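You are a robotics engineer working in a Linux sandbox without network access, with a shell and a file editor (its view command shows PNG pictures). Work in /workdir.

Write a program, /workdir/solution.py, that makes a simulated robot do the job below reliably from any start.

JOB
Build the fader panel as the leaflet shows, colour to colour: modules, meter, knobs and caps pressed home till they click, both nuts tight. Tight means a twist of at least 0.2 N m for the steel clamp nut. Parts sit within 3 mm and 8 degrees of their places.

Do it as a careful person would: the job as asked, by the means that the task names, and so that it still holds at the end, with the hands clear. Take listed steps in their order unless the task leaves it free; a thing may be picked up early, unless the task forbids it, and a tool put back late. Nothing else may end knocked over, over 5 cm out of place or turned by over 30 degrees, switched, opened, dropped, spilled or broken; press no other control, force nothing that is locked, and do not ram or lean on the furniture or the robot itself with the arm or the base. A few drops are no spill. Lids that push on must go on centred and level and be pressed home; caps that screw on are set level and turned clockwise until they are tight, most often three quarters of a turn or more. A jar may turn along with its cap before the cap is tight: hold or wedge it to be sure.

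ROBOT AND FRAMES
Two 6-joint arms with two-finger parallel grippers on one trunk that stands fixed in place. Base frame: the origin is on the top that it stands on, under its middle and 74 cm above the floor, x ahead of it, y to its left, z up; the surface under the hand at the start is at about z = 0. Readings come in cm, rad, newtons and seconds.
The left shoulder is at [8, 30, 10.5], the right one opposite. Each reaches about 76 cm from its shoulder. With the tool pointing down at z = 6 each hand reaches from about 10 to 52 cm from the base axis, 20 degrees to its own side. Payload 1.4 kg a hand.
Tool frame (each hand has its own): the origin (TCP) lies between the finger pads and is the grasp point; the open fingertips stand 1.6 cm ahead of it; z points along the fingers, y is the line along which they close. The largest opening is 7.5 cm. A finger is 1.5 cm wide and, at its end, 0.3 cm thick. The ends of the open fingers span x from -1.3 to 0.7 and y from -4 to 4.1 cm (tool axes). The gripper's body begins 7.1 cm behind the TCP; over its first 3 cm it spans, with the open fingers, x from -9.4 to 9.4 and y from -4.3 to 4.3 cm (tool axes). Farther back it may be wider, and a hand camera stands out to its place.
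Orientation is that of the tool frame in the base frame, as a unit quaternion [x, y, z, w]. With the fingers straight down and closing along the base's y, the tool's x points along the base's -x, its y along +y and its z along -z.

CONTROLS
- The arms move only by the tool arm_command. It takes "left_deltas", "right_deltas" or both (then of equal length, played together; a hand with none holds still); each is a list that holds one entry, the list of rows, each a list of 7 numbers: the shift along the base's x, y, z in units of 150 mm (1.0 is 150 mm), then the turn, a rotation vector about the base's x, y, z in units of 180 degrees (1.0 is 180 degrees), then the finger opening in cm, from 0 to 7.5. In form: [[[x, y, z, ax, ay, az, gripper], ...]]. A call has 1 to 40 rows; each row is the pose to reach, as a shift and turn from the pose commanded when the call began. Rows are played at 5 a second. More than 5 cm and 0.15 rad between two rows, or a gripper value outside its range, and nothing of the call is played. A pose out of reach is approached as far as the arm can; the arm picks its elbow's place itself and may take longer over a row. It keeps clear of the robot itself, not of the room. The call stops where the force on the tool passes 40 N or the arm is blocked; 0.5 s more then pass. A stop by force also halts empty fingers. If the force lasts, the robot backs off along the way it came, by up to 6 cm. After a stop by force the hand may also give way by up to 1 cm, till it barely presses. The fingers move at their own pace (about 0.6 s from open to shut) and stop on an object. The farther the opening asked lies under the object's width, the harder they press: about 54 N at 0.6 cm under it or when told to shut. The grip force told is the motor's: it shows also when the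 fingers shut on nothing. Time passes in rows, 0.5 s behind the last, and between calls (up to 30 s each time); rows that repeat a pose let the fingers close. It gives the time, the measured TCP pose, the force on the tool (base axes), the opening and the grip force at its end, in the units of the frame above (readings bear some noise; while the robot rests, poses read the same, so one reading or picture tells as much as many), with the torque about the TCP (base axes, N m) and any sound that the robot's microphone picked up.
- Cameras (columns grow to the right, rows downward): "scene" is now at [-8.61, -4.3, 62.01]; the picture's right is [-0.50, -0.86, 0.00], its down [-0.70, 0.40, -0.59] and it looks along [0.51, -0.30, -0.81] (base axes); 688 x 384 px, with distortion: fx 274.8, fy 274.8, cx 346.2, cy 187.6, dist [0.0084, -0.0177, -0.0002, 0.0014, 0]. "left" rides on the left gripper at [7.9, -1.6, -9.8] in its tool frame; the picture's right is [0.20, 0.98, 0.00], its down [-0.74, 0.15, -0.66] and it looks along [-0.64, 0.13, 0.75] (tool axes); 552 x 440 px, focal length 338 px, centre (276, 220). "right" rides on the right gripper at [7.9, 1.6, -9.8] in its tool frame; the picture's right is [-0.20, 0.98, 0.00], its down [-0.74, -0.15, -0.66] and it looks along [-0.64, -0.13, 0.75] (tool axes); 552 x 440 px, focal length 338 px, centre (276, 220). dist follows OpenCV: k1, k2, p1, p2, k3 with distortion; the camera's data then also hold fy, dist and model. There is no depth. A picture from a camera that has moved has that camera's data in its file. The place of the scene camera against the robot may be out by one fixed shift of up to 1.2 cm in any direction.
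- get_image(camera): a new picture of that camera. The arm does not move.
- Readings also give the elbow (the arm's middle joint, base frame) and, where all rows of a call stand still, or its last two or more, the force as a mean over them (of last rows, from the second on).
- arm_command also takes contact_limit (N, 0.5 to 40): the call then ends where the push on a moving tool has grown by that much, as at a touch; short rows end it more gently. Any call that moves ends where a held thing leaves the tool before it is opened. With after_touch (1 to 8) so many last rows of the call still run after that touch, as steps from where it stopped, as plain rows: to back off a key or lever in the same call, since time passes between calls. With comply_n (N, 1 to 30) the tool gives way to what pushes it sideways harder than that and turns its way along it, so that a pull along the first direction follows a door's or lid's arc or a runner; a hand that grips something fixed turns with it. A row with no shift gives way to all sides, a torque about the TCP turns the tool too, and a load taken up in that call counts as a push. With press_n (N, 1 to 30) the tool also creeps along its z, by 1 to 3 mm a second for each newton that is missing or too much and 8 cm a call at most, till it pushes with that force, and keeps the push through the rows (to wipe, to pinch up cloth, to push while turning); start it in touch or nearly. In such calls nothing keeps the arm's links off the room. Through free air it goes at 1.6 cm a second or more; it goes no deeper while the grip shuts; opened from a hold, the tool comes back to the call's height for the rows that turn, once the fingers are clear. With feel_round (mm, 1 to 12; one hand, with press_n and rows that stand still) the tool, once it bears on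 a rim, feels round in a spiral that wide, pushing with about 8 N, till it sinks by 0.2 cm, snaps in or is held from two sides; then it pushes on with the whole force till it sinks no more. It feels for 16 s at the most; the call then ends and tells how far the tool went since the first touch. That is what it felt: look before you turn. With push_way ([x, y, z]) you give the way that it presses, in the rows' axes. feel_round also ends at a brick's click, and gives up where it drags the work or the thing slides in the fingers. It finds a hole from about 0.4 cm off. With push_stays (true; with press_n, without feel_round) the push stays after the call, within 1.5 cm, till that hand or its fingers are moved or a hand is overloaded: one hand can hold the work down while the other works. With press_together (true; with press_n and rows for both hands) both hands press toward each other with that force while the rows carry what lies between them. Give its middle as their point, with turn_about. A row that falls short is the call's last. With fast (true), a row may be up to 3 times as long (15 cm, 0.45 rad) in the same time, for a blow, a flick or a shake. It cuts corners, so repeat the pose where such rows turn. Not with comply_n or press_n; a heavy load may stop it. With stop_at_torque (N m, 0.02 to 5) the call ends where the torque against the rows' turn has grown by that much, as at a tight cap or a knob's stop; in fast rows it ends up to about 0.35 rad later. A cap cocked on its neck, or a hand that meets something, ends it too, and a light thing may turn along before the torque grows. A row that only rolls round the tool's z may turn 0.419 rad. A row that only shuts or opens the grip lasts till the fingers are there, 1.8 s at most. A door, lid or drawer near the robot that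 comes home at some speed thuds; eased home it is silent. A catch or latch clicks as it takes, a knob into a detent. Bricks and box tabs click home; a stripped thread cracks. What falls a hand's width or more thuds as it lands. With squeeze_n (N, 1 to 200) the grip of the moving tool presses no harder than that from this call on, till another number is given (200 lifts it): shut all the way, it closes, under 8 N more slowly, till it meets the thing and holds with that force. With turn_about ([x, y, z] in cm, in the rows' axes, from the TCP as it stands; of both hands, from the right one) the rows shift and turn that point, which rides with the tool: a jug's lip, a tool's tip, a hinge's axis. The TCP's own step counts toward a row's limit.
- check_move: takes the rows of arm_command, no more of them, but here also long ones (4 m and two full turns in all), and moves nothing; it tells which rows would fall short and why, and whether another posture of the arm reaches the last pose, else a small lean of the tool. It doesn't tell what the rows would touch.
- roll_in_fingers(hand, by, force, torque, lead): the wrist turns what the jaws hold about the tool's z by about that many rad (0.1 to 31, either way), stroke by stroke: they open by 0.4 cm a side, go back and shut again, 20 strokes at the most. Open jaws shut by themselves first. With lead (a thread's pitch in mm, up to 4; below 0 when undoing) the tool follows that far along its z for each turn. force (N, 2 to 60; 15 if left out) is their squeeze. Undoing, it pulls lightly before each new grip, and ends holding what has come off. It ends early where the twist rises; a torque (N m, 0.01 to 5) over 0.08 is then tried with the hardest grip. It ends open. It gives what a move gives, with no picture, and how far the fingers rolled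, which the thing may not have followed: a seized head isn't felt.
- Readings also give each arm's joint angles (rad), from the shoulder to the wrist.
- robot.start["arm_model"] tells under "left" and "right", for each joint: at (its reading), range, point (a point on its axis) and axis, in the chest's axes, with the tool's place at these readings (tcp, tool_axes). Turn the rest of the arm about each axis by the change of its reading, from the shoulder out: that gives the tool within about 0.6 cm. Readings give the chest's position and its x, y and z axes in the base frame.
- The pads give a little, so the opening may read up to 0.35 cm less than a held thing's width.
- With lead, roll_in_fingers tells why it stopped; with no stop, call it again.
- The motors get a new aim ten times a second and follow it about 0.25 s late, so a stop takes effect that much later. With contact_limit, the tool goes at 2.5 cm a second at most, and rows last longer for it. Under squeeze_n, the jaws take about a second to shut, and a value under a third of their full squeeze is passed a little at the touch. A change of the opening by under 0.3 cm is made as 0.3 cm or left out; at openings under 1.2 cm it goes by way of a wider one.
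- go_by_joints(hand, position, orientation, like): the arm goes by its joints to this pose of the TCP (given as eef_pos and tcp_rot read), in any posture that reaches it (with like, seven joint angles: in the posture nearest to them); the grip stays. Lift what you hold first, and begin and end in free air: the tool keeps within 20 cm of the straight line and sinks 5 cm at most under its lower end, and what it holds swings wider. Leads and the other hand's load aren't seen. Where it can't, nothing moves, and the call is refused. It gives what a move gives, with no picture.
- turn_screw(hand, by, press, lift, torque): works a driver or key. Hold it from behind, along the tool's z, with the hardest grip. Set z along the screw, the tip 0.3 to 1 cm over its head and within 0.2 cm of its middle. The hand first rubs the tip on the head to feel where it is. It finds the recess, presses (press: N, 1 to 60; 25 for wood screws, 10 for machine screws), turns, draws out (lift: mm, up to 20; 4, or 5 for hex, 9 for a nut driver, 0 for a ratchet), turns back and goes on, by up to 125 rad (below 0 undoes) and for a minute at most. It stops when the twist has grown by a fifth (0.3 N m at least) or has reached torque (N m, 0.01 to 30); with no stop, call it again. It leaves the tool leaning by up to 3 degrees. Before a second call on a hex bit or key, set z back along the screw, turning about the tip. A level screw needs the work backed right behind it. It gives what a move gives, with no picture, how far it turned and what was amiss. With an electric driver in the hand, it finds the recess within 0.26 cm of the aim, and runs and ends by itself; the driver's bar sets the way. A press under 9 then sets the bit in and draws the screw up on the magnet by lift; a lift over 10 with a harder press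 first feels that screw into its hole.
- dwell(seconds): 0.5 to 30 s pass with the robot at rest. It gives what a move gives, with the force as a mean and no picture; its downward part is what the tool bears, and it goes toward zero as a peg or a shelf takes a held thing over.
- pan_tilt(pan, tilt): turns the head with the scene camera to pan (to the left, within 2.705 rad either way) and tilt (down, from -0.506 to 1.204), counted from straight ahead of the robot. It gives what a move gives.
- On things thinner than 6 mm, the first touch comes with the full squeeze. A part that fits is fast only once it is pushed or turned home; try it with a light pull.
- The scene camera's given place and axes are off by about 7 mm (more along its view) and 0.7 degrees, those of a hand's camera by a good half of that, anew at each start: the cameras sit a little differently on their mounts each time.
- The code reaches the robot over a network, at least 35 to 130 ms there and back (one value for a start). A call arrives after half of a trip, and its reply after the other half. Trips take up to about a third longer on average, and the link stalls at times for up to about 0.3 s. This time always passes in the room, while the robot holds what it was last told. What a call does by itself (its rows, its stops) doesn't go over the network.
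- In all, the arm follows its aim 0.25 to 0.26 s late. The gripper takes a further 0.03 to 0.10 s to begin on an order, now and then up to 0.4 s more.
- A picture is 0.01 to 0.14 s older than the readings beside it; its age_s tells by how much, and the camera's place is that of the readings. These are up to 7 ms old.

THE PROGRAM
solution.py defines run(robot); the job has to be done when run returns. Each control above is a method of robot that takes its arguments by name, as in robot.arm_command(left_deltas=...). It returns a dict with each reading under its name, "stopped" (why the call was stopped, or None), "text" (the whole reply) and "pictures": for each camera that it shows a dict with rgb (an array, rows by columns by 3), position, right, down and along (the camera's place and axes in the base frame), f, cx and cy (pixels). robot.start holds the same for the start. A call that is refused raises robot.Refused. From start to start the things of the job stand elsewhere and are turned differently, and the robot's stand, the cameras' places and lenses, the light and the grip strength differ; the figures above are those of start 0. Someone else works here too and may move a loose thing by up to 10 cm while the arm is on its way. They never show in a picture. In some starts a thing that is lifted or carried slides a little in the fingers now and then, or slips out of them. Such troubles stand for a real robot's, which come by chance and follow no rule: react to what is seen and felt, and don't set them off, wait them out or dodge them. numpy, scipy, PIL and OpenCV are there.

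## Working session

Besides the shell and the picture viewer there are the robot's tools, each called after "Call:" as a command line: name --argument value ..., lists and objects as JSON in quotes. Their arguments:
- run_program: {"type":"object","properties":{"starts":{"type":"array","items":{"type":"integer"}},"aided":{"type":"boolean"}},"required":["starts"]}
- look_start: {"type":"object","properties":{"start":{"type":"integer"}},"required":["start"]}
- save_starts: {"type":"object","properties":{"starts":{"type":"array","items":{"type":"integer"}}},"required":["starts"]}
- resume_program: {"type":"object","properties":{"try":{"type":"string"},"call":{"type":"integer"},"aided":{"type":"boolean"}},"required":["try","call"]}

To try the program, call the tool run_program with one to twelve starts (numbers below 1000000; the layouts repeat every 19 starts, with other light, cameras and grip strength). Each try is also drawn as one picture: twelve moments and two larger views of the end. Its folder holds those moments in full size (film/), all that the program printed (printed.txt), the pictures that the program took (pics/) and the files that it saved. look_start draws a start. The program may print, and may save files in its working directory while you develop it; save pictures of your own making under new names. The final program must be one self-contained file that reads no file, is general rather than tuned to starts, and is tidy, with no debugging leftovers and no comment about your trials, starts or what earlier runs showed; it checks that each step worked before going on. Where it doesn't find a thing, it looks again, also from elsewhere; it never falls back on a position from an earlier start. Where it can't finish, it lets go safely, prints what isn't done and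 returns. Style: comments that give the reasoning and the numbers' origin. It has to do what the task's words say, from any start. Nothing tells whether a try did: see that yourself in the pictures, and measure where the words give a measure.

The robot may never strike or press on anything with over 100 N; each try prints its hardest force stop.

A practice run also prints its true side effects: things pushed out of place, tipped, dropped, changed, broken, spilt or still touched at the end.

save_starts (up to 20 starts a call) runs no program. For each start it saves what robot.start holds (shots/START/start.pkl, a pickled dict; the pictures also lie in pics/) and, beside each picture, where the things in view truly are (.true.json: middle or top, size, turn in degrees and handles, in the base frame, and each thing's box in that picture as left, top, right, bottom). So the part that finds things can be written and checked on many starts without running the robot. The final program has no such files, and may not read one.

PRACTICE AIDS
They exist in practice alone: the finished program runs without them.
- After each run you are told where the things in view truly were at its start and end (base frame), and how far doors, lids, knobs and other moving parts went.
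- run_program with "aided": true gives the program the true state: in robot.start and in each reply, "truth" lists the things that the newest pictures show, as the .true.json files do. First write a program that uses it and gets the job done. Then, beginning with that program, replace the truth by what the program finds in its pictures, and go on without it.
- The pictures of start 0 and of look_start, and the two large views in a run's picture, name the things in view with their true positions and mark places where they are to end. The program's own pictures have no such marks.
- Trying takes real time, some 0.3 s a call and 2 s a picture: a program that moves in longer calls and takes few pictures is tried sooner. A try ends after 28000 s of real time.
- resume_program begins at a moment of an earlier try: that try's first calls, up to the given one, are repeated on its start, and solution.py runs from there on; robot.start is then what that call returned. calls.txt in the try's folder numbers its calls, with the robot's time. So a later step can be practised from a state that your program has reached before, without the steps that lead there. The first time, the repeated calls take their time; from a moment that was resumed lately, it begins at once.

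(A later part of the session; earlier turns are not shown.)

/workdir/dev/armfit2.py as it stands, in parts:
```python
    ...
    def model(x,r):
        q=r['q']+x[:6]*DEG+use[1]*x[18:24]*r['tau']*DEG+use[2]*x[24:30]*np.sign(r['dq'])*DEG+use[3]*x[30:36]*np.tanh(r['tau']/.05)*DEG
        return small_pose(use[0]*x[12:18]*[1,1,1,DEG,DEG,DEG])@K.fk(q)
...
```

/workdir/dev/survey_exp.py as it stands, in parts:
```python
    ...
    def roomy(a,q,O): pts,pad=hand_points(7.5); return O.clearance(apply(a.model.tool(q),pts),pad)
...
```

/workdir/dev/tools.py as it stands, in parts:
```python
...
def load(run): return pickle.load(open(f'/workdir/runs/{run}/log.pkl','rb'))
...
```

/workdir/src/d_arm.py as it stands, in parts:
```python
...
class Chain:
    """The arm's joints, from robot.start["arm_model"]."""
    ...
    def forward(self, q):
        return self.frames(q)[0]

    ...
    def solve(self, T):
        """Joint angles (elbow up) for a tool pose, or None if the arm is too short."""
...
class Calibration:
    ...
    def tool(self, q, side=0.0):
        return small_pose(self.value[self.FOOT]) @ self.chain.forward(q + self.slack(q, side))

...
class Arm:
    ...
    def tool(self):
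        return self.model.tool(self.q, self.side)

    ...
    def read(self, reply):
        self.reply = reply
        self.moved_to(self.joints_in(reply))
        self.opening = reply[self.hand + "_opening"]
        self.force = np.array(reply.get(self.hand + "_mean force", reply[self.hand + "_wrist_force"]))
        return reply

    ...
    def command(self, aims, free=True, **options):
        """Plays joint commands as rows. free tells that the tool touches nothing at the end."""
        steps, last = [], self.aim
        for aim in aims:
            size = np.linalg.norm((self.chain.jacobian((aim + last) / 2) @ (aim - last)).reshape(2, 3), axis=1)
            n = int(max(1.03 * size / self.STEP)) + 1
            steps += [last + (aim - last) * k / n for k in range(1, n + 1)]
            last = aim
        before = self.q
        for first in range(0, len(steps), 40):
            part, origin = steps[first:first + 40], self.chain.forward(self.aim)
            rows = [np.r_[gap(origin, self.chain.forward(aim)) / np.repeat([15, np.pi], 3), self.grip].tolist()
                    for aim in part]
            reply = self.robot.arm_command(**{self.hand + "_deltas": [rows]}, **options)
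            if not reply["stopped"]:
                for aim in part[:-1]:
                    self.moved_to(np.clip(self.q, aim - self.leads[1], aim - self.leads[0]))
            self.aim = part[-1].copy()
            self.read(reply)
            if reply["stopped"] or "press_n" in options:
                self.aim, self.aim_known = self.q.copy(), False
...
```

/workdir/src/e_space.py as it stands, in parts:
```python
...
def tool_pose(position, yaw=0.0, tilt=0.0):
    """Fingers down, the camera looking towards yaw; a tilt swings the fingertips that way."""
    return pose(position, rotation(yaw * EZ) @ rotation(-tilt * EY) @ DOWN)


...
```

```bash
cd /workdir && cat src/e_space.py dev/exp.py dev/survey_exp.py
```

```text
from d_arm import *

# ---------------------------------------------------------------------------
# What is in the hand's way, and ways round it.
# ---------------------------------------------------------------------------

BOARD = (-11.5, 20.5, -43.0, 37.0)  # the parts board: x and y bounds in the console's frame


def post_solid(x, y, radius, z0, z1):
    angle = np.arange(8) * np.pi / 4
    return Solid([(x + 1.04 * radius * np.cos(a), y + 1.04 * radius * np.sin(a), z) for a in angle for z in (z0, z1)])


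def room_solids(console):
    """Board, leaflet, walls and cloth as the scene camera shows them round the console,
    each with a centimetre to spare but the board; then the robot's own mast and feet."""
    lean = 28 * np.tan(20 * DEG)
    room = [box_solid((BOARD[0], BOARD[2], -5), (BOARD[1], BOARD[3], MAT)),
            Solid([(x, y, z) for y in (-26, 20) for x, z in ((22.0, 0), (40, 0), (22.0 + lean, 28), (40, 28))]),
            box_solid((42, -100, 0), (60, 100, 90)), box_solid((-60, 65, 0), (60, 90, 90)),
            box_solid((-12, -80, 0), (14, -49, 7))]
    robot = [post_solid(0, 0, 5.2, 0, 1.5), post_solid(0, 0, 3.6, 0, 70)]
    for y in (30, -30):
        robot += [box_solid((2.5, y - 10.2, 0), (9.8, y + 10.2, 0.5)), post_solid(6.2, y, 3.6, 0, 13)]
    return [box_solid((-100, -150, -9), (150, 150, 0))] + [s.moved(console) for s in room] + robot


def hand_points(opening):
    """Points on the hand (tool frame), and how much room to leave round each."""
    fingers = []
    for z in (TIP, 1.0, 0.5, 0.0, -0.7, -1.4, -2.5, -3.7, -5.0, -6.5):
        far = max(-7.0, -0.54 - 0.86 * (TIP - z))
        thick = np.interp(z, (-5.1, -1.4, TIP), (2.4, 0.74, 0.28))
        for share in np.linspace(0, 1, min(6, int((0.73 - far) / 0.7) + 2)):
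            x, out = 0.73 + share * (far - 0.73), thick + share * (0.28 - thick)
            fingers += [(x, side * (opening / 2 + y), z) for side in (1, -1) for y in (0, out)]
    # The body's size is given for its first 3 cm; the wrist behind it is off the tool's axis.
    body = [(x, y, -7.1) for x in np.linspace(-9.4, 9.4, 9) for y in np.linspace(-4.3, 4.3, 5)]
    body += [(x, y, -11.5) for x in np.linspace(-9.4, 9.4, 5) for y in (-4.3, 0, 4.3)]
    body += [(x, y, z) for x in (-8.4, -4.4, -0.4) for y in (-4, 0, 4) for z in (-16, -21)]
    return np.array(fingers + body), np.r_[np.zeros(len(fingers)), np.full(len(body), 0.3)]


class Obstacles:
    """Solids gathered for quick tests of many points."""

    def __init__(self, solids):
        self.solids = list(solids)
        self.low = np.array([s.corners.min(axis=0) for s in self.solids])
        self.high = np.array([s.corners.max(axis=0) for s in self.solids])

    def clearance(self, points, pad=0.0, most=3.0):
        """The least distance of the points from the solids, or most if it is more than that."""
        near = ((self.low < points.max(axis=0) + most) & (self.high > points.min(axis=0) - most)).all(axis=1)
        solids = [s for s, is_near in zip(self.solids, near) if is_near]
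        if not solids:
            return most
        planes = np.concatenate([s.planes for s in solids])
        first = np.cumsum([0] + [len(s.planes) for s in solids[:-1]])
        distance = np.maximum.reduceat(planes[:, :3] @ points.T + planes[:, 3:], first)
        return min(most, float((distance - pad).min()))


def arm_solids(arm):
    """An arm as boxes, for the other one to keep away from and to know what it hides."""
    joints = arm.chain.frames(arm.q)[2]
    cube = np.array(list(itertools.product((-4, 4), repeat=3)))
    ends = [joints[1], joints[2], joints[3], apply(arm.tool, (-4.4, 0, -14))]
    links = [Solid(np.r_[a + cube, b + cube]) for a, b in zip(ends, ends[1:])]
    return links + [Solid(apply(arm.tool, hand_points(arm.opening)[0])[::3])]


def raised(arm, q, height):
    """Readings for the same pose that much higher; where the wrist or the reach ends, as near as may be."""
    T = shifted(arm.model.tool(q), height * EZ)
    inward = unit((arm.chain.foot - T[:3, 3]) * (1, 1, 0))
    for back in range(12):
        lifted = arm.model.readings(shifted(T, back * inward))
        if lifted is not None:
            return np.clip(lifted, *(arm.chain.range + (0.05, -0.05)).T)
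    return q


def plan_way(arm, goal, obstacles, load=np.zeros((0, 3))):
    """A path of readings to the goal (readings): up, across by the joints, and down.

    load holds points of a held thing in the tool's frame. None if no free way is found.
    """
    points, pad = hand_points(max(arm.opening, min(arm.grip, OPEN)))
    points, pad = np.r_[points, load], np.r_[pad, np.zeros(len(load))]

    def room(q):
        return obstacles.clearance(apply(arm.model.tool(q), points), pad)

    def free(a, b, margin):
        n = int(np.abs(b - a) @ (45, 35, 30, 22, 22, 14) / 2.5) + 1
        order = np.argsort(np.abs(np.arange(n + 1) - n / 2))
        return all(room(a + (b - a) * k / n) >= margin for k in order)

    def steps(q, height):
        return [raised(arm, q, h) for h in np.arange(1.5, height + 0.1, 1.5)]

    start, random = arm.here, np.random.default_rng(0)
    heights = sorted(itertools.product((0, 3, 6, 9, 12), repeat=2), key=sum)
    for margin in (2.0, 1.0, 0.3):
        for up, down in heights:
            rise, fall = [start] + steps(start, up), ([goal] + steps(goal, down))[::-1]
            if min(room(rise[-1]), room(fall[0])) < margin:
                continue
            # A corner is given twice, so that the lagging arm doesn't cut it.
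            ends = rise[2::2] + rise[-1:] * bool(up), fall[:1] * bool(down) + fall
            if free(rise[-1], fall[0], margin):
                return ends[0] + ends[1]
            for _ in range(30 if up == down >= 6 else 0):
                via = (rise[-1] + fall[0]) / 2 + random.normal(size=6) * (0.3, 0.3, 0.3, 0.2, 0.2, 0.6)
                via = np.clip(via, *(arm.chain.range + (0.05, -0.05)).T)
                if free(rise[-1], via, margin) and free(via, fall[0], margin):
                    return ends[0] + [via] + ends[1]
    return None


DOWN = np.diag([-1.0, 1.0, -1.0])  # the tool's axes with the fingers down and the camera looking along +x


def tool_pose(position, yaw=0.0, tilt=0.0):
    """Fingers down, the camera looking towards yaw; a tilt swings the fingertips that way."""
    return pose(position, rotation(yaw * EZ) @ rotation(-tilt * EY) @ DOWN)


def heading_of(arm, point):
    return np.arctan2(point[1] - arm.chain.foot[1], point[0] - arm.chain.foot[0])
import sys; sys.path[:0]=['/workdir/dev','/workdir/src']
from d_arm import *
from base import say
import pickle
np.set_printoptions(precision=2,suppress=True,linewidth=170)
DOWN=np.diag([-1.,1,-1])
def tool_pose(p,yaw=0,tilt=0,roll=0): return pose(p,rotation(yaw*EZ)@rotation(-tilt*EY)@rotation(roll*EX)@DOWN)
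def extra(r): return [l for l in r['text'].split('\n') if not l.startswith(('left','right','chest','head','time','stops so far','stopped in'))]
class Rec:
    """records calls"""
    def __init__(s,robot): s.r=robot; s.start=robot.start; s.log=[]; s.Refused=robot.Refused; s.last=robot.start; s.tag=''; s.n=0; s.truth={}
    def __getattr__(s,name):
        f=getattr(s.r,name)
        def g(**kw):
            r=f(**kw); s.n+=1
            for t in r.get('truth') or []: s.truth[t['name']]=t
            if name=='get_image': s.log.append(dict(cam=kw['camera'],tag=s.tag,pic=r['pictures'][kw['camera']],read={k:v for k,v in s.last.items() if k!='pictures'},truth=r.get('truth'),n=s.n))
            elif name!='check_move':
                s.last=r
                if extra(r) or r['stopped']: say('   ',s.n,name,r['stopped'],extra(r))
            return r
        return g
    def save(s): pickle.dump(dict(log=s.log,start=dict(s.start)),open('log.pkl','wb'))
CONSOLE=console_shape()
def travel(a,T,z=12):
    path=[]; T0=a.tool
    if T0[2,3]<z-1 and np.linalg.norm(T0[:2,3]-T[:2,3])>3: path+=a.line(shifted(T0,(0,0,z-T0[2,3])),3)
    up=shifted(T,(0,0,max(0,z-T[2,3]))) if np.linalg.norm(T0[:2,3]-T[:2,3])>3 else T
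    path+=[a.reaches(up,.02)]
    if up is not T: path+=a.line(T,3,origin=up)
    a.follow(path)
def anchor(a,W,shape=CONSOLE,learn=True):
    pic=a.picture(); T0,cov=a.model.prior(pic.state,W)
    f=best_fit(pic,shape,T0,cov if learn else cov+spread(inverse(a.model.mount),.15,.4*DEG))
    if learn:
        e=gap(inverse(T0@inverse(W))@inverse(a.model.mount),W@inverse(f.T)@inverse(a.model.mount))
        say('cal',round(f.support,2),f.count,e[:3],e[3:]/DEG)
        if f.support>.6 and f.count>60: a.model.learn(pic.state,W,f)
    pic.camera=a.model.tool(*pic.state)@a.model.mount
    return pic,f
def fingers(a):
    pic=a.picture(); pic.blockers=[]; T0,cov=a.model.prior(None,np.eye(4))
    f=best_fit(pic,finger_shape(a.hand,a.opening),T0,cov); e=gap(a.model.design,inverse(f.T))
    say('fingers',a.opening,round(f.support,2),e[:3],e[3:]/DEG)
    if f.support>.5: a.model.learn(None,np.eye(4),f)
def calibrate(a,W):
    fingers(a); c=apply(W,(0,-2,4.4)); az=np.arctan2(*(c-a.chain.foot)[1::-1])
    for k,(yaw,tilt,d,g) in enumerate(((0,0,27,7.5),(.6,.25,24,5),(1.2,0,22,3),(-.6,-.2,25,1.8),(-1.3,.1,22,7.5),(0,.4,22,7.5),(-.3,0,17,7.5))):
        T=tool_pose((0,0,0),az+yaw,tilt); ax=(T@a.model.mount)[:3,2]; T[:3,3]=c-ax*(d-12.7)
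        q=a.reaches(T)
        if q is None: say('unreach',k); continue
        a.grip=g; a.follow([q]); anchor(a,W)
        if k<5: fingers(a)
    say('mount',gap(a.model.design,a.model.mount)[:3],'zero',a.model.value[:6]/DEG,'foot',a.model.value[6:9])
def true_tool(a,W,shape=CONSOLE):
    pic,f=anchor(a,W,shape,False)
    return W@inverse(f.T)@inverse(a.model.mount),f.support
def console_truth(robot):
    c=robot.start['truth'][0]['centre']; return flat_pose(c[0]-16.5,c[1],0)

def seen_in_hand(a,pic,shape,hold,shift=.15,twist=2*DEG):
    back=inverse(a.model.mount); T0=back@hold
    f=best_fit(pic,shape,T0,spread(T0,shift,twist),tries=3); return a.model.mount@f.T,f
def locate(a,pic,shape,W,shift=(.6,.6,.15),twist=(.5*DEG,.5*DEG,5*DEG),blockers=()):
    T0=inverse(pic.camera)@W; f=best_fit(pic,shape,T0,spread(T0,shift,twist),blockers); return pic.camera@f.T,f
def fmt(e): return f'{e[:3]} {e[3:]/DEG}'
def settle(a,goal,**kw):
    n=a.robot.n; ok=a.settle(goal,**kw); say('settle',ok,a.robot.n-n,fmt(gap(goal,a.tool)))
def resumed(R,run):
    old=pickle.load(open(f'/workdir/runs/{run}/log.pkl','rb'))['start']; R.start={**old,**{k:v for k,v in R.start.items() if k not in('truth','pictures')}}
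STEPS=[]
_cmd=Arm.command
def _logged(self,aims,free=True,**o):
    q0=self.q.copy(); a0=self.aim.copy(); k=self.aim_known; r=_cmd(self,aims,free,**o); STEPS.append(dict(hand=self.hand,q0=q0,a0=a0,aims=np.array(aims),q=self.q.copy(),free=free,known=k and self.aim_known,leads=self.leads.copy(),F=self.force,o=o)); return r
Arm.command=_logged
_save=Rec.save
def _s(s): _save(s); pickle.dump(STEPS,open('steps.pkl','wb'))
Rec.save=_s
def push(a,f,point):
    """aim that makes the tool push with force f (N, world) at a world point"""
    J=a.chain.jacobian(a.q,apply(a.chain.forward(a.q)@inverse(a.tool),point))[:3]
    return a.q+J.T@np.asarray(f,float)/100/a.STIFFNESS
from exp import *
from e_space import *
def body(R):
    W=console_truth(R); arms={h:Arm(R,h) for h in ('right','left')}; other={'right':arms['left'],'left':arms['right']}
    fixed=room_solids(W)+[box_solid((-10.2,-17.2,0),(10.2,11.2,7)).moved(W),box_solid((-11,-43,0),(20,37,5.3)).moved(W)]
    rnd=np.random.default_rng(0); meta=[]; R.meta=meta
    def obst(a): return Obstacles(fixed+arm_solids(other[a.hand]))
    def go(a,q,O=None):
        p=plan_way(a,q,O or obst(a))
        if p is None: say('no way'); return False
        r=a.follow(p); return not r['stopped']
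    def roomy(a,q,O): pts,pad=hand_points(7.5); return O.clearance(apply(a.model.tool(q),pts),pad)
    def park(a):
        s=1 if a.hand=='left' else -1; O=obst(a)
        for hd in (50,35,20,5):
            q=np.array([s*hd*DEG,-.3,2.0,1.45,np.pi/2,0])
            if roomy(a,q,O)>=3: break
        go(a,q); say('parked',a.hand,hd,a.tool[:3,3])
    def shot(a,tag):
        R.tag=tag; p=a.picture(); R.log[-1].update(camera=p.camera,state=p.state,mount=a.model.mount); return p
    X,Y=np.meshgrid(np.arange(-33,24,3.),np.arange(-48,50,3.)); cells=np.c_[X.ravel(),Y.ravel(),0*X.ravel()]
    cells[:,2]=1+((cells[:,0]>BOARD[0])&(cells[:,0]<BOARD[1])&(cells[:,1]>BOARD[2])&(cells[:,1]<BOARD[3])); cells=apply(W,cells)
    hide=room_solids(W)[2:]+[box_solid((-10.2,-17.2,0),(10.2,11.2,4.4)).moved(W)]
    weight=np.all([s.clearance(cells)>.5 for s in hide],axis=0)*1.
    for h in ('left','right'): park(arms[h])
    for h in ('left','right'):
        a=arms[h]; O=obst(a); R.tag='fingers'; fingers(a); c=apply(W,(0,-2,4.4)); az=heading_of(a,c); cand=[]
        while len(cand)<60:
            T=tool_pose((0,0,0),az+rnd.uniform(-1.7,1.7),rnd.uniform(0,.45)); d=rnd.uniform(19,30+len(cand)*0+15*rnd.random()**3); T[:3,3]=c-(T@a.model.mount)[:3,2]*(d-12.7)+np.r_[rnd.normal(size=2)*3,0]
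            q=a.reaches(T,.07)
            if q is not None and roomy(a,q,O)>2.5: cand.append((q,d))
        for k,g in enumerate((7.5,5,3,1.8,7.5)):
            def gain(c):
                T,J,sc=a.model.expect((c[0],np.sign(c[0]-a.q)),W); return np.linalg.slogdet(np.eye(6)+np.linalg.solve(sc*(c[1]/20)**2,J@a.model.covariance@J.T))[1]-(abs(c[0][5])*3+abs(c[1]-27) if k==0 else 0)
            q,d=max(cand,key=gain); a.grip=g; go(a,q); R.tag='cal'; anchor(a,W); R.log[-1].update(state=a.state)
            if 0<k<4: R.tag='fingers'; fingers(a)
        say('mount',gap(a.model.design,a.model.mount)[:3],'zero',a.model.value[:6]/DEG,'foot',a.model.value[6:9],'lash',a.model.value[18:24]/DEG)
        blank=shot(a,'blank'); views=[]
        while len(views)<500:
            q=rnd.uniform([-1.8,-.5,1.0,.9,.8,-1.95],[1.8,.8,2.4,1.48,2.35,1.95]); T=a.model.tool(q)
            if not 10<T[2,3]<30 or roomy(a,q,O)<3: continue
            cam=T@a.model.mount; P=apply(inverse(cam),cells); d=np.linalg.norm(P,axis=1)
            ok=(P[:,2]>5)&blank.inside(blank.project(P),18)&(d<43)&((cam[2,3]-cells[:,2])/d>.6)
            i=np.flatnonzero(ok); ok[i]=~(hidden(P[i],blank.blockers,.5)|hidden(P[i],[s.moved(inverse(cam)) for s in hide],.5))
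            views.append((q,ok))
        for k in range(9):
            mine=np.where((cells[:,1]>0)==(h=='left'),1,.3 if h=='left' else 1)
            sc=[(weight*mine)@ok-2*np.abs(q-a.q).max() for q,ok in views]; q,ok=views[int(np.argmax(sc))]
            if (weight==1)@(mine*ok)<4: break
            say('view',k,q,round(max(sc)),int((weight==1).sum()))
            if go(a,q): shot(a,'survey'); weight[ok]*=.12
        # close-ups
        done=set()
        for t in sorted(R.things.values(),key=lambda t:t['name']):
            kind=t['name'].split()[-1]; p=np.array(t['centre']); r=np.hypot(*(p-a.chain.foot)[:2])
            if kind not in('knob','cap','keycap','nut') or (kind,t['tilt']>5) in done or not 22<r<43 or len(done)>=2 or abs(p[1])<12 or (kind,t['tilt']>5) in R.done: continue
            done.add((kind,t['tilt']>5)); R.done.add((kind,t['tilt']>5)); az=heading_of(a,p); O2=Obstacles(O.solids[:len(room_solids(W))+1]+[box_solid(np.array(u['centre'])-max(u['size'])/2*np.array([1,1,0])-[0,0,3],np.array(u['centre'])+max(u['size'])/2*np.array([1,1,0])+[0,0,u['size'][2]/2]) if 'module' not in u['name'] else box_solid((-2,-8.6,-2),(2,8.6,2.1)).moved(flat_pose(*u['centre'],u['yaw']*DEG)) for u in R.things.values() if not any(w in u['name'] for w in('frame','board','bar'))]+O.solids[-4:])
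            for yaw,tilt in ((-1.7,0),(-.9,.35),(0,0),(.8,.35),(1.7,0)):
                for d in (17,19,22):
                    T=tool_pose((0,0,0),az+yaw,tilt); T[:3,3]=p-(T@a.model.mount)[:3,2]*(d-12.7); q=a.reaches(T,.07)
                    if q is not None and roomy(a,q,O2)>1.2:
                        if go(a,q,O2): shot(a,'close '+t['name']); R.log[-1]['thing']=t
                        break
        p=a.line(shifted(a.tool,(0,0,3)))
        if p: a.follow(p)
        park(a)
    R.things_list=list(R.things.values())
    pickle.dump(dict(things=R.things_list,W=W,models={h:(a.model.value,a.leads) for h,a in arms.items()}),open('things.pkl','wb'))
class Rec2(Rec):
    def __init__(s,robot): super().__init__(robot); s.things={}; s.done=set()
    def __getattr__(s,name):
        f=super().__getattr__(name)
        def g(**kw):
            r=f(**kw)
            for t in r.get('truth') or []: s.things[t['name']+(str([round(v/3) for v in t['centre'][:2]]) if 'nut' in t['name'] else '')]=t
            return r
        return g
def run(robot):
    R=Rec2(robot)
    try: body(R)
    finally: R.save()
```

View /workdir/start0/pics/000_scene.png

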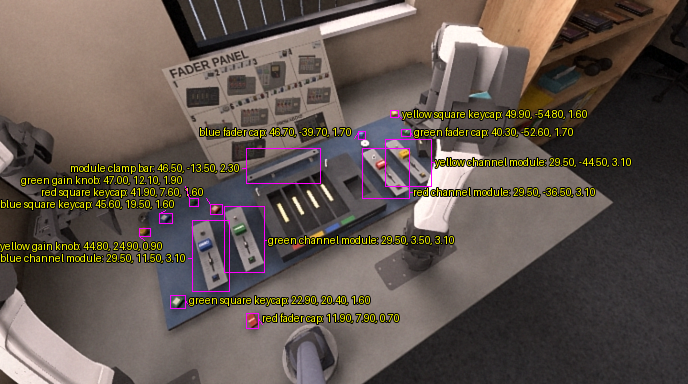

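```bash
cd /workdir && cat dev/tools.py dev/zoom.py dev/mont.py dev/show.py dev/base.py | head -170; cat shots/0/pics/*scene*.true.json | head -c 3500; ls shots/0/pics; cat runs/012_start3/dev.txt
```

```text
import sys; sys.path[:0]=['/workdir/src','/workdir/dev']
from b_vision import *
import pickle
np.set_printoptions(precision=3,suppress=True,linewidth=170)
def load(run): return pickle.load(open(f'/workdir/runs/{run}/log.pkl','rb'))
def draw(pic,shape,T,im=None,col=None,s=2,fit=None,blockers=(),gamma=0.7):
    if im is None: im=cv2.resize(((pic.rgb[...,::-1]/255)**gamma*255).astype(np.uint8),None,fx=s,fy=s,interpolation=cv2.INTER_CUBIC)
    e=Edges(pic,shape,T,blockers)
    if len(e)==0: return im
    off,st=e.match(pic,0.8)
    for uv,o,k in zip(e.uv,off,st):
        c=col or ((0,255,0) if k>.5 and abs(o)<1 else (0,0,255))
        cv2.circle(im,tuple(np.rint(((uv+.5)*s-.5)*16).astype(int)),20,c,-1,cv2.LINE_AA,4)
    return im
def bundle(build,P,free,obs,rounds=4,prior=0.3,verbose=True):
    """obs: dicts pic,T,T0,cov,arg. build(P,arg)->Shape"""
    P=dict(P); P0=dict(P)
    for it in range(rounds):
        H=np.eye(len(free))/prior**2; g=np.array([P0[k]-P[k] for k in free])/prior**2; cache={}; sup=[]; back=[]; rs=[]
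        for o in obs:
            a=o.get('arg')
            if a not in cache:
                sh=build(P,a); D=[]
                for k in free:
                    s2=build({**P,k:P[k]+1e-5},a); D.append(((s2.point-sh.point)/1e-5,(np.abs(s2.radius)-np.abs(sh.radius))/1e-5))
                cache[a]=(sh,np.array([d[0] for d in D]),np.array([d[1] for d in D]))
            sh,D,Dr=cache[a]
            f=Fit(o['pic'],sh,o['T0'],o['cov'],start=o.get('T'),search=o.get('T') is None,blockers=o.get('blockers',())); o['T']=f.T; o['fit']=f
            if f.count<10 or f.support<o.get('min',.35): continue
            sup.append(f.support)
            e=Edges(o['pic'],sh,f.T,o.get('blockers',())); dbt=2.5 if it<rounds-3 else 1.2 if it<rounds-1 else .8
            off,st=e.match(o['pic'],dbt); w=e.weight*st/(1+(off/dbt)**2)**2/.35**2; rs+=list(off[st>.6])
            Jd=np.einsum('knc,nc->nk',D[:,e.index]@f.T[:3,:3].T,e.motion[:,:3])-(Dr[:,e.index]*e.outline*338/e.point[:,2]).T
            S=root(o['cov']); J=e.motion@S; z=np.linalg.solve(S,six_of(f.T@inverse(o['T0'])))
            A=J.T@(w[:,None]*J)+np.eye(6); B=J.T@(w[:,None]*Jd); b=J.T@(w*off)-z
            H+=Jd.T@(w[:,None]*Jd)-B.T@np.linalg.solve(A,B); g+=Jd.T@(w*off)-B.T@np.linalg.solve(A,b)
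        d=np.linalg.solve(H,g)
        for k,v in zip(free,d): P[k]+=v
        if verbose: print(it,'used',len(sup),'support',np.mean(sup).round(3),'med|off|',np.median(np.abs(rs)).round(3),'max step',np.abs(d).max().round(3))
    sd=np.sqrt(np.diag(np.linalg.inv(H)))
    print(', '.join(f"{k}={P[k]:.3f}"+(f"(±{s:.2f})" if s>.015 else '') for k,s in zip(free,sd)))
    return P
MOUNT=small_pose(np.array([7.87,1.623,-9.853,-0.5154,-0.6319,1.6895]))
def mount(h): return MOUNT if h=='right' else np.diag([1,-1,1,1])@MOUNT@np.diag([-1,1,1,1])
def finger_solids(h,op,M=None):
    Mi=inverse(mount(h) if M is None else M); out=[]; g=0 if M is not None else .35
    for s in (1,-1):
        V=lambda L:[(x,s*(op/2+y),z) for x,y,z in L]
        out.append(Solid(V([(.73+g,-.06-g,1.4+g),(.73+g,.28+g,1.4+g),(-.5-g,-.06-g,1.3+g),(-.5-g,.28+g,1.3+g),(.73+g,.74+g,-1.38),(.73+g,.07-g,-1.38),(-2.9-g,.07-g,-1.38),(-1,.74+g,-1.38)])).moved(Mi))
        out.append(Solid(V([(.73+g,.74+g,-1.38),(.73+g,.07-g,-1.38),(-2.9-g,.07-g,-1.38),(-1,.74+g,-1.38),(.73+g,2.5+g,-5),(.73+g,2.5+g,-7),(.73+g,.3-g,-7),(-7-g,.3-g,-6),(-7,.3-g,-7),(-3,2.5,-7)])).moved(Mi))
    out.append(box_solid((-5,-7,-9),(.8+g,7,-6.5+g)).moved(Mi))
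    return out
import sys,pickle,cv2,numpy as np
sys.path.insert(0,'/workdir/dev')
from mont import mont
# zoom.py RUN i,j,k half scale cols [u v]
L=pickle.load(open(f'/workdir/runs/{sys.argv[1]}/log.pkl','rb'))['log']
if sys.argv[2]=='?': print([(i,l['tag']) for i,l in enumerate(L)]); sys.exit()
h=int(sys.argv[3]); s=float(sys.argv[4]); u,v=(int(sys.argv[6]),int(sys.argv[7])) if len(sys.argv)>6 else (276,215)
ims=[];lab=[]
for i in map(int,sys.argv[2].split(',')):
    im=cv2.copyMakeBorder(np.ascontiguousarray(L[i]['pic']['rgb'][...,::-1]),h,h,h,h,0)[v:v+2*h,u:u+2*h]
    im=np.clip((im/max(120,np.percentile(im,99)))**.7*255,0,255).astype(np.uint8)
    ims.append(cv2.resize(cv2.rotate(im,cv2.ROTATE_180),None,fx=s,fy=s,interpolation=cv2.INTER_CUBIC)); lab.append(f"{i} {L[i]['tag']}")
mont(ims,'/workdir/view/a.png',int(sys.argv[5]),1,lab)
import sys, cv2, numpy as np
def mont(files, out, cols=3, scale=1.0, labels=None):
    ims=[cv2.imread(f) if isinstance(f,str) else f for f in files]
    h=max(i.shape[0] for i in ims); w=max(i.shape[1] for i in ims)
    rows=(len(ims)+cols-1)//cols
    M=np.zeros((rows*h,cols*w,3),np.uint8)
    for k,i in enumerate(ims):
        i=i.copy()
        lab = labels[k] if labels else (files[k][-28:] if isinstance(files[k],str) else '')
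        cv2.putText(i,str(lab),(3,13),0,0.45,(0,255,255),1)
        M[(k//cols)*h:(k//cols)*h+i.shape[0],(k%cols)*w:(k%cols)*w+i.shape[1]]=i
    if scale!=1: M=cv2.resize(M,None,fx=scale,fy=scale,interpolation=cv2.INTER_CUBIC if scale>1 else cv2.INTER_AREA)
    cv2.imwrite(out,M)
if __name__=='__main__':
    mont(sys.argv[4:],sys.argv[1],int(sys.argv[2]),float(sys.argv[3]))
import sys,pickle,cv2,numpy as np
sys.path.insert(0,'/workdir/dev')
from mont import mont
def show(run,idx,out='view/a.png',cols=2,scale=1.6,rot=True):
    L=pickle.load(open(f'/workdir/runs/{run}/log.pkl','rb'))['log']
    ims=[]
    for i in idx:
        im=np.ascontiguousarray(L[i]['pic']['rgb'][...,::-1])
        if rot and L[i]['cam']!='scene': im=cv2.rotate(im,cv2.ROTATE_180)
        ims.append(im)
    mont(ims,out,cols,scale,labels=[f"{i} {L[i]['tag']}" for i in idx])
if __name__=='__main__':
    show(sys.argv[1],[int(i) for i in sys.argv[2].split(',')],sys.argv[3],int(sys.argv[4]),float(sys.argv[5]))
import numpy as np, time, os, pickle
from scipy.spatial.transform import Rotation as Rot
DOWN = Rot.from_quat([0,1,0,0])
def ori(yaw, pitch=0, roll=0):
    return Rot.from_euler('z',yaw,degrees=True)*Rot.from_euler('y',-pitch,degrees=True)*Rot.from_euler('x',roll,degrees=True)*DOWN
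class Bot:
    def __init__(s, robot):
        s.r=robot; st=robot.start; s.last=st
        s.cmd={h:(np.array(st[h+'_eef_pos']),Rot.from_quat(st[h+'_tcp_rot'])) for h in ('left','right')}
        s.g={h:7.5 for h in s.cmd}
        s.log=[]
    def move(s,h,p,R=None,g=None,hold=2,step=3,**kw):
        p0,R0=s.cmd[h]
        if R is None: R=R0
        if g is not None: s.g[h]=g
        d=np.array(p,float)-p0; rv=(R*R0.inv()).as_rotvec()
        n=int(max(1,np.ceil(np.linalg.norm(d)/step),np.ceil(np.linalg.norm(rv)/0.13)))
        rows=[[float(v) for v in [*(d*k/n/15),*(rv*k/n/np.pi),s.g[h]]] for k in range(1,n+1)]
        rows+=[rows[-1]]*hold
        r=s.r.arm_command(**{h+'_deltas':[rows]},**kw); s.last=r
        s.cmd[h]=(np.array(p,float),R)
        e=np.array(r[h+'_eef_pos'])-p; er=np.degrees((Rot.from_quat(r[h+'_tcp_rot'])*R.inv()).as_rotvec())
        extra=[l for l in r['text'].split('\n') if not l.startswith(('left','right','chest','head','time'))]
        say(h,np.round(p,2),'err',e.round(2),er.round(1),'F',r[h+'_wrist_force'],'op',r[h+'_opening'],r['stopped'] or '',extra or '')
        return r
    def pic(s,c,tag=''):
        r=s.r.get_image(camera=c)
        s.log.append(dict(cam=c,tag=tag,pic=r['pictures'][c],read={k:v for k,v in s.last.items() if k not in('pictures',)},keys=list(r.keys()),truth=r.get('truth')))
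        return r
    def save(s):
        pickle.dump(dict(log=s.log,start={k:v for k,v in s.r.start.items()}),open('log.pkl','wb'))
def say(*a):
    with open('dev.txt','a') as f: print(*a,file=f)
def goto(b,K,h,p,R,**kw):
    """joint-space path, played as rows"""
    p0,R0=b.cmd[h]; q0,_=K.ik(p0,R0,np.array(b.last[h+'_joint angles'])[[0,1,3,4,5,6]].clip(K.rng[:,0]+.04,K.rng[:,1]-.04)); q1,e=K.ik(np.array(p,float),R)
    if e>.05: say('unreachable',p,e); return False
    n=int(np.clip(np.abs(q1-q0).sum()/0.1,2,36)); rows=[]
    for k in range(1,n+1):
        T=K.fk(q0+(q1-q0)*k/n); rows.append([float(v) for v in [*((T[:3,3]-p0)/15),*((Rot.from_matrix(T[:3,:3])*R0.inv()).as_rotvec()/np.pi),b.g[h]]])
    b.last=b.r.arm_command(**{h+'_deltas':[rows+[rows[-1]]*2]},fast=True); b.cmd[h]=(np.array(p,float),R)
    say(h,np.round(p,1),np.round(np.array(b.last[h+'_eef_pos'])-p,2),b.last['stopped'],[l for l in b.last['text'].split('\n') if not l.startswith(('left','right','chest','head','time'))]); return True
{"time_s": 0.0, "things": [{"name": "module clamp bar", "centre": [46.5, -13.5, 2.3], "size": [21.6, 2.0, 0.9], "yaw": -90.0, "tilt": 0, "foot_top_z": [1.8, 2.7], "box": [246, 148, 320, 183]}, {"name": "red channel module", "centre": [29.5, -36.5, 3.1], "size": [4.1, 17.2, 4.2], "yaw": -90.0, "tilt": 0, "foot_top_z": [1.0, 5.2], "box": [362, 148, 409, 198]}, {"name": "red gain knob", "centre": [16.8, -53.8, 0.8], "size": [1.6, 1.6, 1.7], "yaw": 94.0, "tilt": 90, "foot_top_z": [-0.2, 1.7]}, {"name": "red fader cap", "centre": [11.9, 7.9, 0.7], "size": [1.4, 2.4, 1.3], "yaw": -85.0, "tilt": 0, "foot_top_z": [0.0, 1.3], "box": [246, 313, 258, 328]}, {"name": "red square keycap", "centre": [41.9, 7.6, 1.6], "size": [1.9, 1.9, 1.1], "yaw": -147.0, "tilt": 0, "foot_top_z": [1.0,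 2.1], "box": [210, 204, 222, 214]}, {"name": "yellow channel module", "centre": [29.5, -44.5, 3.1], "size": [4.1, 17.2, 4.2], "yaw": -90.0, "tilt": 0, "foot_top_z": [1.0, 5.2], "box": [385, 139, 431, 186]}, {"name": "yellow gain knob", "centre": [44.8, 24.9, 0.9], "size": [1.6, 1.6, 1.7], "yaw": 49.0, "tilt": 0, "foot_top_z": [0.0, 1.7], "box": [139, 228, 150, 236]}, {"name": "yellow fader cap", "centre": [44.4, -56.1, 1.7], "size": [1.4, 2.4, 1.3], "yaw": 49.0, "tilt": 0, "foot_top_z": [1.0, 2.3]}, {"name": "yellow square keycap", "centre": [49.9, -54.8, 1.6], "size": [1.9, 1.9, 1.1], "yaw": -16.0, "tilt": 0, "foot_top_z": [1.0, 2.1], "box": [390, 110, 398, 117]}, {"name": "blue channel module", "centre": [29.5, 11.5, 3.1], "size": [4.1, 17.2, 4.2], "yaw": -90.0, "tilt": 0, "foot_top_z": [1.0, 5.2], "box": [192, 220, 229, 291]}, {"name": "blue fader cap", "centre": [46.7, -39.7, 1.7], "size": [1.4, 2.4, 1.3], "yaw": 44.0, "tilt": 0, "foot_top_z": [1.0, 2.3], "box": [358, 131, 365, 139]}, {"name": "blue square keycap", "centre": [45.6, 19.5, 1.6], "size": [1.9, 1.9, 1.1], "yaw": 130.0, "tilt": 0, "foot_top_z": [1.0, 2.1], "box": [159, 213, 172, 223]}, {"name": "green channel module", "centre": [29.5, 3.5, 3.1], "size": [4.1, 17.2, 4.2], "yaw": -90.0, "tilt": 0, "foot_top_z": [1.0, 5.2], "box": [224, 206, 264, 272]}, {"name": "green gain knob", "centre": [47.0, 12.1, 1.9], "size": [1.6, 1.6, 1.7], "yaw": -18.0, "tilt": 0, "foot_top_z": [1.0, 2.7], "box": [189, 198, 198, 206]}, {"name": "green fader cap", "centre": [40.3, -52.6, 1.7], "size": [1.4, 2.4, 1.3], "yaw": 116.0, "tilt": 0, "foot_top_z": [1.0, 2.3], "box": [401, 129, 410, 136]}, {"name": "green square keycap", "centre": [22.9, 20.4, 1.6], "size": [1.9, 1.9, 1.1], "yaw": -57.0, "tilt": 0, "foot_top_z": [1.0, 2.1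], "box": [170, 295, 185, 308]}]}000_left.json
000_left.png
000_left.true.json
000_right.json
000_right.png
000_right.true.json
000_scene.json
000_scene.png
000_scene.true.json
parked left 50 [15.3  18.92 14.76]
```

```bash
cd /workdir && python3 - <<'E'
import re
s=open('src/d_arm.py').read()
old=s[s.index("        steps, last = [], self.aim\n"):s.index("        before = self.q\n")]
new='''        steps, last = [], self.aim
        for aim in aims:
            n, size = 0, 1.0
            while size >= 1:
                n = max(n + 1, int(n * size))
                between = [last + (aim - last) * k / n for k in range(n + 1)]
                poses = [self.chain.forward(q) for q in between]
                size = max((np.linalg.norm(gap(A, B).reshape(2, 3), axis=1) / self.STEP).max()
                           for A, B in zip(poses, poses[1:]))
            steps, last = steps + between[1:], aim
'''
s=s.replace(old,new)
open('src/d_arm.py','w').write(s)
E
python3 - <<'E'
import sys,pickle; sys.path[:0]=['/workdir/src','/workdir/dev']
from e_space import *
np.set_printoptions(precision=2,suppress=True,linewidth=170)
st=pickle.load(open('/workdir/shots/0/start.pkl','rb'))
c=Chain(st,'left'); print(c.range, c.foot, c.sign, c.shoulder, c.links)
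for r,z,t in ((25,14,0),(20,14,0),(25,20,.3),(18,20,.3),(30,25,.6),(40,12,0),(40,20,.3),(50,15,.5)):
    T=tool_pose(c.foot*(1,1,0)+(r,0,z),0,t); print(r,z,t,c.solve(T))
for q in ([0,-.3,2.0,1.45,np.pi/2,0],[0,.3,1.0,.9,np.pi/2,0],[0,.8,2.4,1.4,np.pi/2,0],[0,.8,1,1.4,np.pi/2,0],[0,-.5,1,1.4,np.pi/2,0]):
    print(q,c.forward(np.array(q))[:3,3],c.forward(np.array(q))[:3,2])
print(st.keys())
E
```

```text
[[-2.58  3.02]
 [-1.54  2.06]
 [ 0.03  3.05]
 [-1.54  1.54]
 [ 0.03  3.11]
 [-2.06  2.06]] [ 6.01 29.98  6.41] [-1.  1.  1.  1.  1. -1.] (2.0000998377586807+10.5j) [-0.  +26.4j 24.5  +6.j   7.41 +0.j ]
25 14 0 [-0.    0.08  1.68  1.38  1.57 -0.  ]
20 14 0 [-0.   -0.11  1.87  1.38  1.57 -0.  ]
25 20 0.3 [-0.   -0.15  1.65  1.34  1.57 -0.  ]
18 20 0.3 [-0.   -0.4   1.83  1.41  1.57 -0.  ]
30 25 0.6 [-0.   -0.18  1.55  1.17  1.57 -0.  ]
40 12 0 [-0.    0.75  0.82  1.58  1.57 -0.  ]
40 20 0.3 [-0.    0.47  0.92  1.45  1.57 -0.  ]
50 15 0.5 [-0.    0.65  0.89  1.1   1.57 -0.  ]
[0, -0.3, 2.0, 1.45, 1.5707963267948966, 0] [20.67 29.98 14.52] [-0.01 -0.   -1.  ]
[0, 0.3, 1.0, 0.9, 1.5707963267948966, 0] [54.65 29.97 30.36] [ 0.81 -0.   -0.59]
[0, 0.8, 2.4, 1.4, 1.5707963267948966, 0] [ 7.13 29.98  5.77] [-0.99  0.   -0.11]
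[0, 0.8, 1, 1.4, 1.5707963267948966, 0] [46.38 29.98  5.44] [-0.06 -0.   -1.  ]
[0, -0.5, 1, 1.4, 1.5707963267948966, 0] [23.15 29.98 46.11] [ 0.95 -0.   -0.32]
dict_keys(['stopped', 'text', 'time_s', 'left_eef_pos', 'left_tcp_rot', 'left_wrist_force', 'left_wrist_torque', 'left_opening', 'left_gripper_force', 'left_joint angles', 'left_elbow', 'right_eef_pos', 'right_tcp_rot', 'right_wrist_force', 'right_wrist_torque', 'right_opening', 'right_gripper_force', 'right_joint angles', 'right_elbow', 'chest position', 'chest axes', 'head pan, tilt', 'pictures', 'arm_model'])
```

```bash
cd /workdir && python3 - <<'E'
s=open('dev/survey_exp.py').read()
s=s.replace("q=np.array([s*hd*DEG,-.3,2.0,1.45,np.pi/2,0])","q=np.array([-s*hd*DEG,-.11,1.87,1.38,np.pi/2,0])")
s=s.replace("q=rnd.uniform([-1.8,-.5,1.0,.9,.8,-1.95],[1.8,.8,2.4,1.48,2.35,1.95]); T=a.model.tool(q)\n            if not 10<T[2,3]<30 or roomy(a,q,O)<3: continue",
"q=rnd.uniform([-1.8,-.4,.8,.9,1.0,-1.95],[1.8,.7,2.1,1.48,2.15,1.95]); T=a.model.tool(q)\n            if not 10<T[2,3]<30 or T[2,2]>-.6 or roomy(a,q,O)<3: continue")
open('dev/survey_exp.py','w').write(s)
E
cat solution.py
```

```text
import os; os.environ['OPENBLAS_NUM_THREADS']='1'
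import sys; sys.path[:0]=['/workdir/dev','/workdir/src']
from survey_exp import run
```

Call:
run_program --starts '[3,11]' --aided true

```text
start 3: the program ran to its end; ended at 137 s after 82 calls; force stops 0; side effects: none; picture: runs/013_start3/film.png
truly, at the start (base frame, cm): module clamp bar middle [46.5, -23.5, 2.3], turned -90.0 degrees; red channel module middle [29.5, -46.5, 3.1], turned -90.0 degrees; red gain knob middle [14.7, -44.4, 0.9], turned -25.0 degrees; red fader cap middle [5.9, 8.0, 0.7], turned 61.0 degrees; red square keycap middle [48.5, -0.2, 1.6], turned -8.0 degrees; yellow channel module middle [29.5, -54.5, 3.1], turned -90.0 degrees; yellow gain knob middle [34.2, 13.2, 1.9], turned -13.0 degrees; yellow fader cap middle [48.2, -46.2, 1.7], turned -7.0 degrees; blue channel module middle [29.5, 1.5, 3.1], turned -90.0 degrees; blue gain knob middle [13.9, -56.5, 0.9], turned 151.0 degrees; blue fader cap middle [29.5, -64.8, 1.7], turned -81.0 degrees; blue square keycap middle [44.5, -1.1, 1.6], turned 35.0 degrees; green channel module middle [29.5, -6.5, 3.1], turned -90.0 degrees; green gain knob middle [48.8, 13.0, 1.9], turned 8.0 degrees; green fader cap middle [39.8, -62.6, 1.7], turned -126.0 degrees; green square keycap middle [7.8, -8.6, 0.6], turned 148.0 degrees
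truly, at the end (base frame, cm): module clamp bar middle [46.5, -23.5, 2.3], turned -90.0 degrees; red channel module middle [29.5, -46.5, 3.1], turned -90.0 degrees; red fader cap middle [5.9, 8.0, 0.7], turned 61.0 degrees; red square keycap middle [48.5, -0.2, 1.6], turned -8.0 degrees; yellow channel module middle [29.5, -54.5, 3.1], turned -90.0 degrees; yellow gain knob middle [34.2, 13.2, 1.9], turned -13.0 degrees; blue channel module middle [29.5, 1.5, 3.1], turned -90.0 degrees; blue square keycap middle [44.5, -1.1, 1.6], turned 35.0 degrees; green channel module middle [29.5, -6.5, 3.1], turned -90.0 degrees; green gain knob middle [48.8, 13.0, 1.9], turned 8.0 degrees; green square keycap middle [7.8, -8.6, 0.6], turned 148.0 degrees; needle meter middle [45.7, -40.5, 2.8], turned -90.0 degrees; steel clamp nut middle [43.7, 19.8, 0.7], turned 144.0 degrees; fader panel frame middle [30.0, -26.5, 4.1], turned -90.0 degrees; blue parts board middle [34.5, -26.5, 0.9], turned -90.0 degrees; fader panel leaflet middle [62.0, -26.5, 13.3], turned -90.0 degrees

start 11: the program ran to its end; ended at 125 s after 78 calls; force stops 0; side effects: none; picture: runs/013_start11/film.png
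truly, at the start (base frame, cm): module clamp bar middle [46.5, 6.5, 2.3], turned -90.0 degrees; red channel module middle [29.5, -16.5, 3.1], turned -90.0 degrees; red gain knob middle [20.0, -31.7, 1.9], turned 125.0 degrees; red fader cap middle [17.1, 31.0, 0.7], turned 114.0 degrees; red square keycap middle [46.7, 24.1, 1.6], turned 83.0 degrees; yellow channel module middle [29.5, -24.5, 3.1], turned -90.0 degrees; yellow gain knob middle [46.4, 46.3, 0.9], turned 169.0 degrees; yellow fader cap middle [49.5, -31.0, 1.7], turned 80.0 degrees; yellow square keycap middle [42.1, -18.0, 1.6], turned -21.0 degrees; blue channel module middle [29.5, 31.5, 3.1], turned -90.0 degrees; blue gain knob middle [16.7, -14.4, 0.9], turned -31.0 degrees; blue fader cap middle [40.8, -36.2, 1.7], turned -146.0 degrees; blue square keycap middle [50.1, 36.8, 1.6], turned 156.0 degrees; green channel module middle [29.5, 23.5, 3.1], turned -90.0 degrees; green gain knob middle [51.4, 30.5, 0.8], turned -99.0 degrees; green fader cap middle [32.3, -35.1, 1.7], turned 118.0 degrees
truly, at the end (base frame, cm): module clamp bar middle [46.5, 6.5, 2.3], turned -90.0 degrees; red channel module middle [29.5, -16.5, 3.1], turned -90.0 degrees; red gain knob middle [20.0, -31.7, 1.9], turned 125.0 degrees; red fader cap middle [17.1, 31.0, 0.7], turned 114.0 degrees; red square keycap middle [46.7, 24.1, 1.6], turned 83.0 degrees; yellow channel module middle [29.5, -24.5, 3.1], turned -90.0 degrees; yellow gain knob middle [46.4, 46.3, 0.9], turned 169.0 degrees; yellow square keycap middle [42.1, -18.0, 1.6], turned -21.0 degrees; blue channel module middle [29.5, 31.5, 3.1], turned -90.0 degrees; blue gain knob middle [16.7, -14.4, 0.9], turned -31.0 degrees; blue fader cap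 middle [40.8, -36.2, 1.7], turned -146.0 degrees; blue square keycap middle [50.1, 36.8, 1.6], turned 156.0 degrees; green channel module middle [29.5, 23.5, 3.1], turned -90.0 degrees; green gain knob middle [51.4, 30.5, 0.8], turned -99.0 degrees; green fader cap middle [32.3, -35.1, 1.7], turned 118.0 degrees; green square keycap middle [24.2, 36.7, 1.6], turned -64.0 degrees
```

```bash
cd /workdir && cat runs/013_start3/dev.txt; python3 dev/zoom.py 013_start3 '?'
```

```text
parked left 5 [26.16 31.86 14.09]
parked right 50 [ 18.81 -14.85  13.88]
fingers 7.51 0.78 [ 0.55  0.31 -0.84] [ 0.22  0.01 -0.1 ]
cal 0.93 425 [ 0.53  0.27 -0.51] [ 3.32 -1.9   0.28]
cal 0.89 409 [ 0.05  0.11 -0.37] [0.   0.18 0.04]
fingers 4.99 0.86 [ 0.54  0.2  -0.87] [ 0.18  0.16 -0.53]
cal 0.88 293 [ 0.04  0.13 -0.15] [0.19 0.39 0.31]
fingers 2.99 0.76 [ 0.54  0.37 -0.82] [0.26 0.1  0.08]
cal 0.92 392 [-0.23 -0.02 -0.02] [0.11 0.01 0.03]
fingers 1.77 0.85 [ 0.52  0.37 -0.81] [0.22 0.02 0.11]
cal 0.92 376 [ 0.   -0.05  0.05] [-0.03 -0.15  0.02]
mount [ 0.53  0.31 -0.81] zero [ 0.45 -0.02  0.31  0.98  3.28 -0.07] foot [ 0.38 -0.48 -0.4 ] lash [ 0.12  0.07 -0.01  0.05  0.09  0.03]
view 0 [ 0.87 -0.05  1.67  1.45  1.57 -0.3 ] 82 527
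view 1 [ 0.66 -0.05  1.95  1.47  1.35 -0.59] 40 430
view 2 [ 0.56  0.01  1.5   1.34  1.49 -0.39] 29 392
view 3 [ 0.89 -0.16  1.62  1.4   1.1   1.68] 15 361
view 4 [1.69 0.66 0.86 1.48 1.6  1.51] 10 332
no way
view 5 [1.69 0.66 0.86 1.48 1.6  1.51] 10 332
no way
view 6 [1.69 0.66 0.86 1.48 1.6  1.51] 10 332
no way
view 7 [1.69 0.66 0.86 1.48 1.6  1.51] 10 332
no way
view 8 [1.69 0.66 0.86 1.48 1.6  1.51] 10 332
no way
parked left 5 [26.17 33.32 14.16]
fingers 7.51 0.68 [0.27 0.24 0.24] [-0.14 -0.14  0.23]
cal 0.92 628 [ 0.11 -0.1  -0.34] [-1.24 -0.39  1.56]
cal 0.89 451 [-0.02 -0.04  0.2 ] [ 0.15 -0.03 -0.35]
fingers 4.99 0.86 [0.2  0.16 0.3 ] [-0.21  0.11  0.03]
cal 0.93 456 [ 0.01 -0.03  0.01] [-0.1   0.19  0.27]
fingers 2.99 0.72 [0.21 0.13 0.29] [-0.09 -0.11 -0.17]
cal 0.88 499 [ 0.09 -0.04 -0.01] [-0.51 -0.43 -0.15]
fingers 1.8 0.59 [0.25 0.08 0.28] [-0.2  -0.16 -0.38]
cal 0.91 525 [0.09 0.03 0.06] [ 0.4  -0.39 -0.02]
mount [0.26 0.14 0.26] zero [ 0.11  0.11  0.64  0.16  0.79 -1.33] foot [ 0.46  0.3  -0.27] lash [ 0.13  0.05  0.04  0.05  0.07 -0.01]
view 0 [-1.05  0.01  1.59  1.47  1.63 -1.78] 94 332
view 1 [-0.92  0.26  1.2   1.31  1.    1.66] 55 237
view 2 [-1.36 -0.04  1.65  1.46  1.82  1.48] 50 178
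view 3 [ 0.35 -0.21  1.69  1.36  1.39  1.42] 34 127
view 4 [0.95 0.04 1.69 1.36 1.23 1.92] 18 91
view 5 [-0.09  0.09  1.7   0.91  1.23  1.61] 17 74
view 6 [-1.35 -0.27  1.88  1.45  1.35  0.32] 15 58
view 7 [-0.83  0.45  1.08  1.34  1.37 -0.08] 10 49
view 8 [ 0.88 -0.22  1.86  1.28  1.4   1.42] 7 42
parked right 50 [ 18.93 -14.56  13.79]
[(0, 'fingers'), (1, 'cal'), (2, 'cal'), (3, 'fingers'), (4, 'cal'), (5, 'fingers'), (6, 'cal'), (7, 'fingers'), (8, 'cal'), (9, 'blank'), (10, 'survey'), (11, 'survey'), (12, 'survey'), (13, 'survey'), (14, 'close yellow gain knob'), (15, 'close yellow gain knob'), (16, 'close yellow gain knob'), (17, 'close yellow gain knob'), (18, 'close yellow gain knob'), (19, 'fingers'), (20, 'cal'), (21, 'cal'), (22, 'fingers'), (23, 'cal'), (24, 'fingers'), (25, 'cal'), (26, 'fingers'), (27, 'cal'), (28, 'blank'), (29, 'survey'), (30, 'survey'), (31, 'survey'), (32, 'survey'), (33, 'survey'), (34, 'survey'), (35, 'survey'), (36, 'survey'), (37, 'survey'), (38, 'close blue fader cap'), (39, 'close blue fader cap'), (40, 'close blue fader cap'), (41, 'close blue fader cap')]
```

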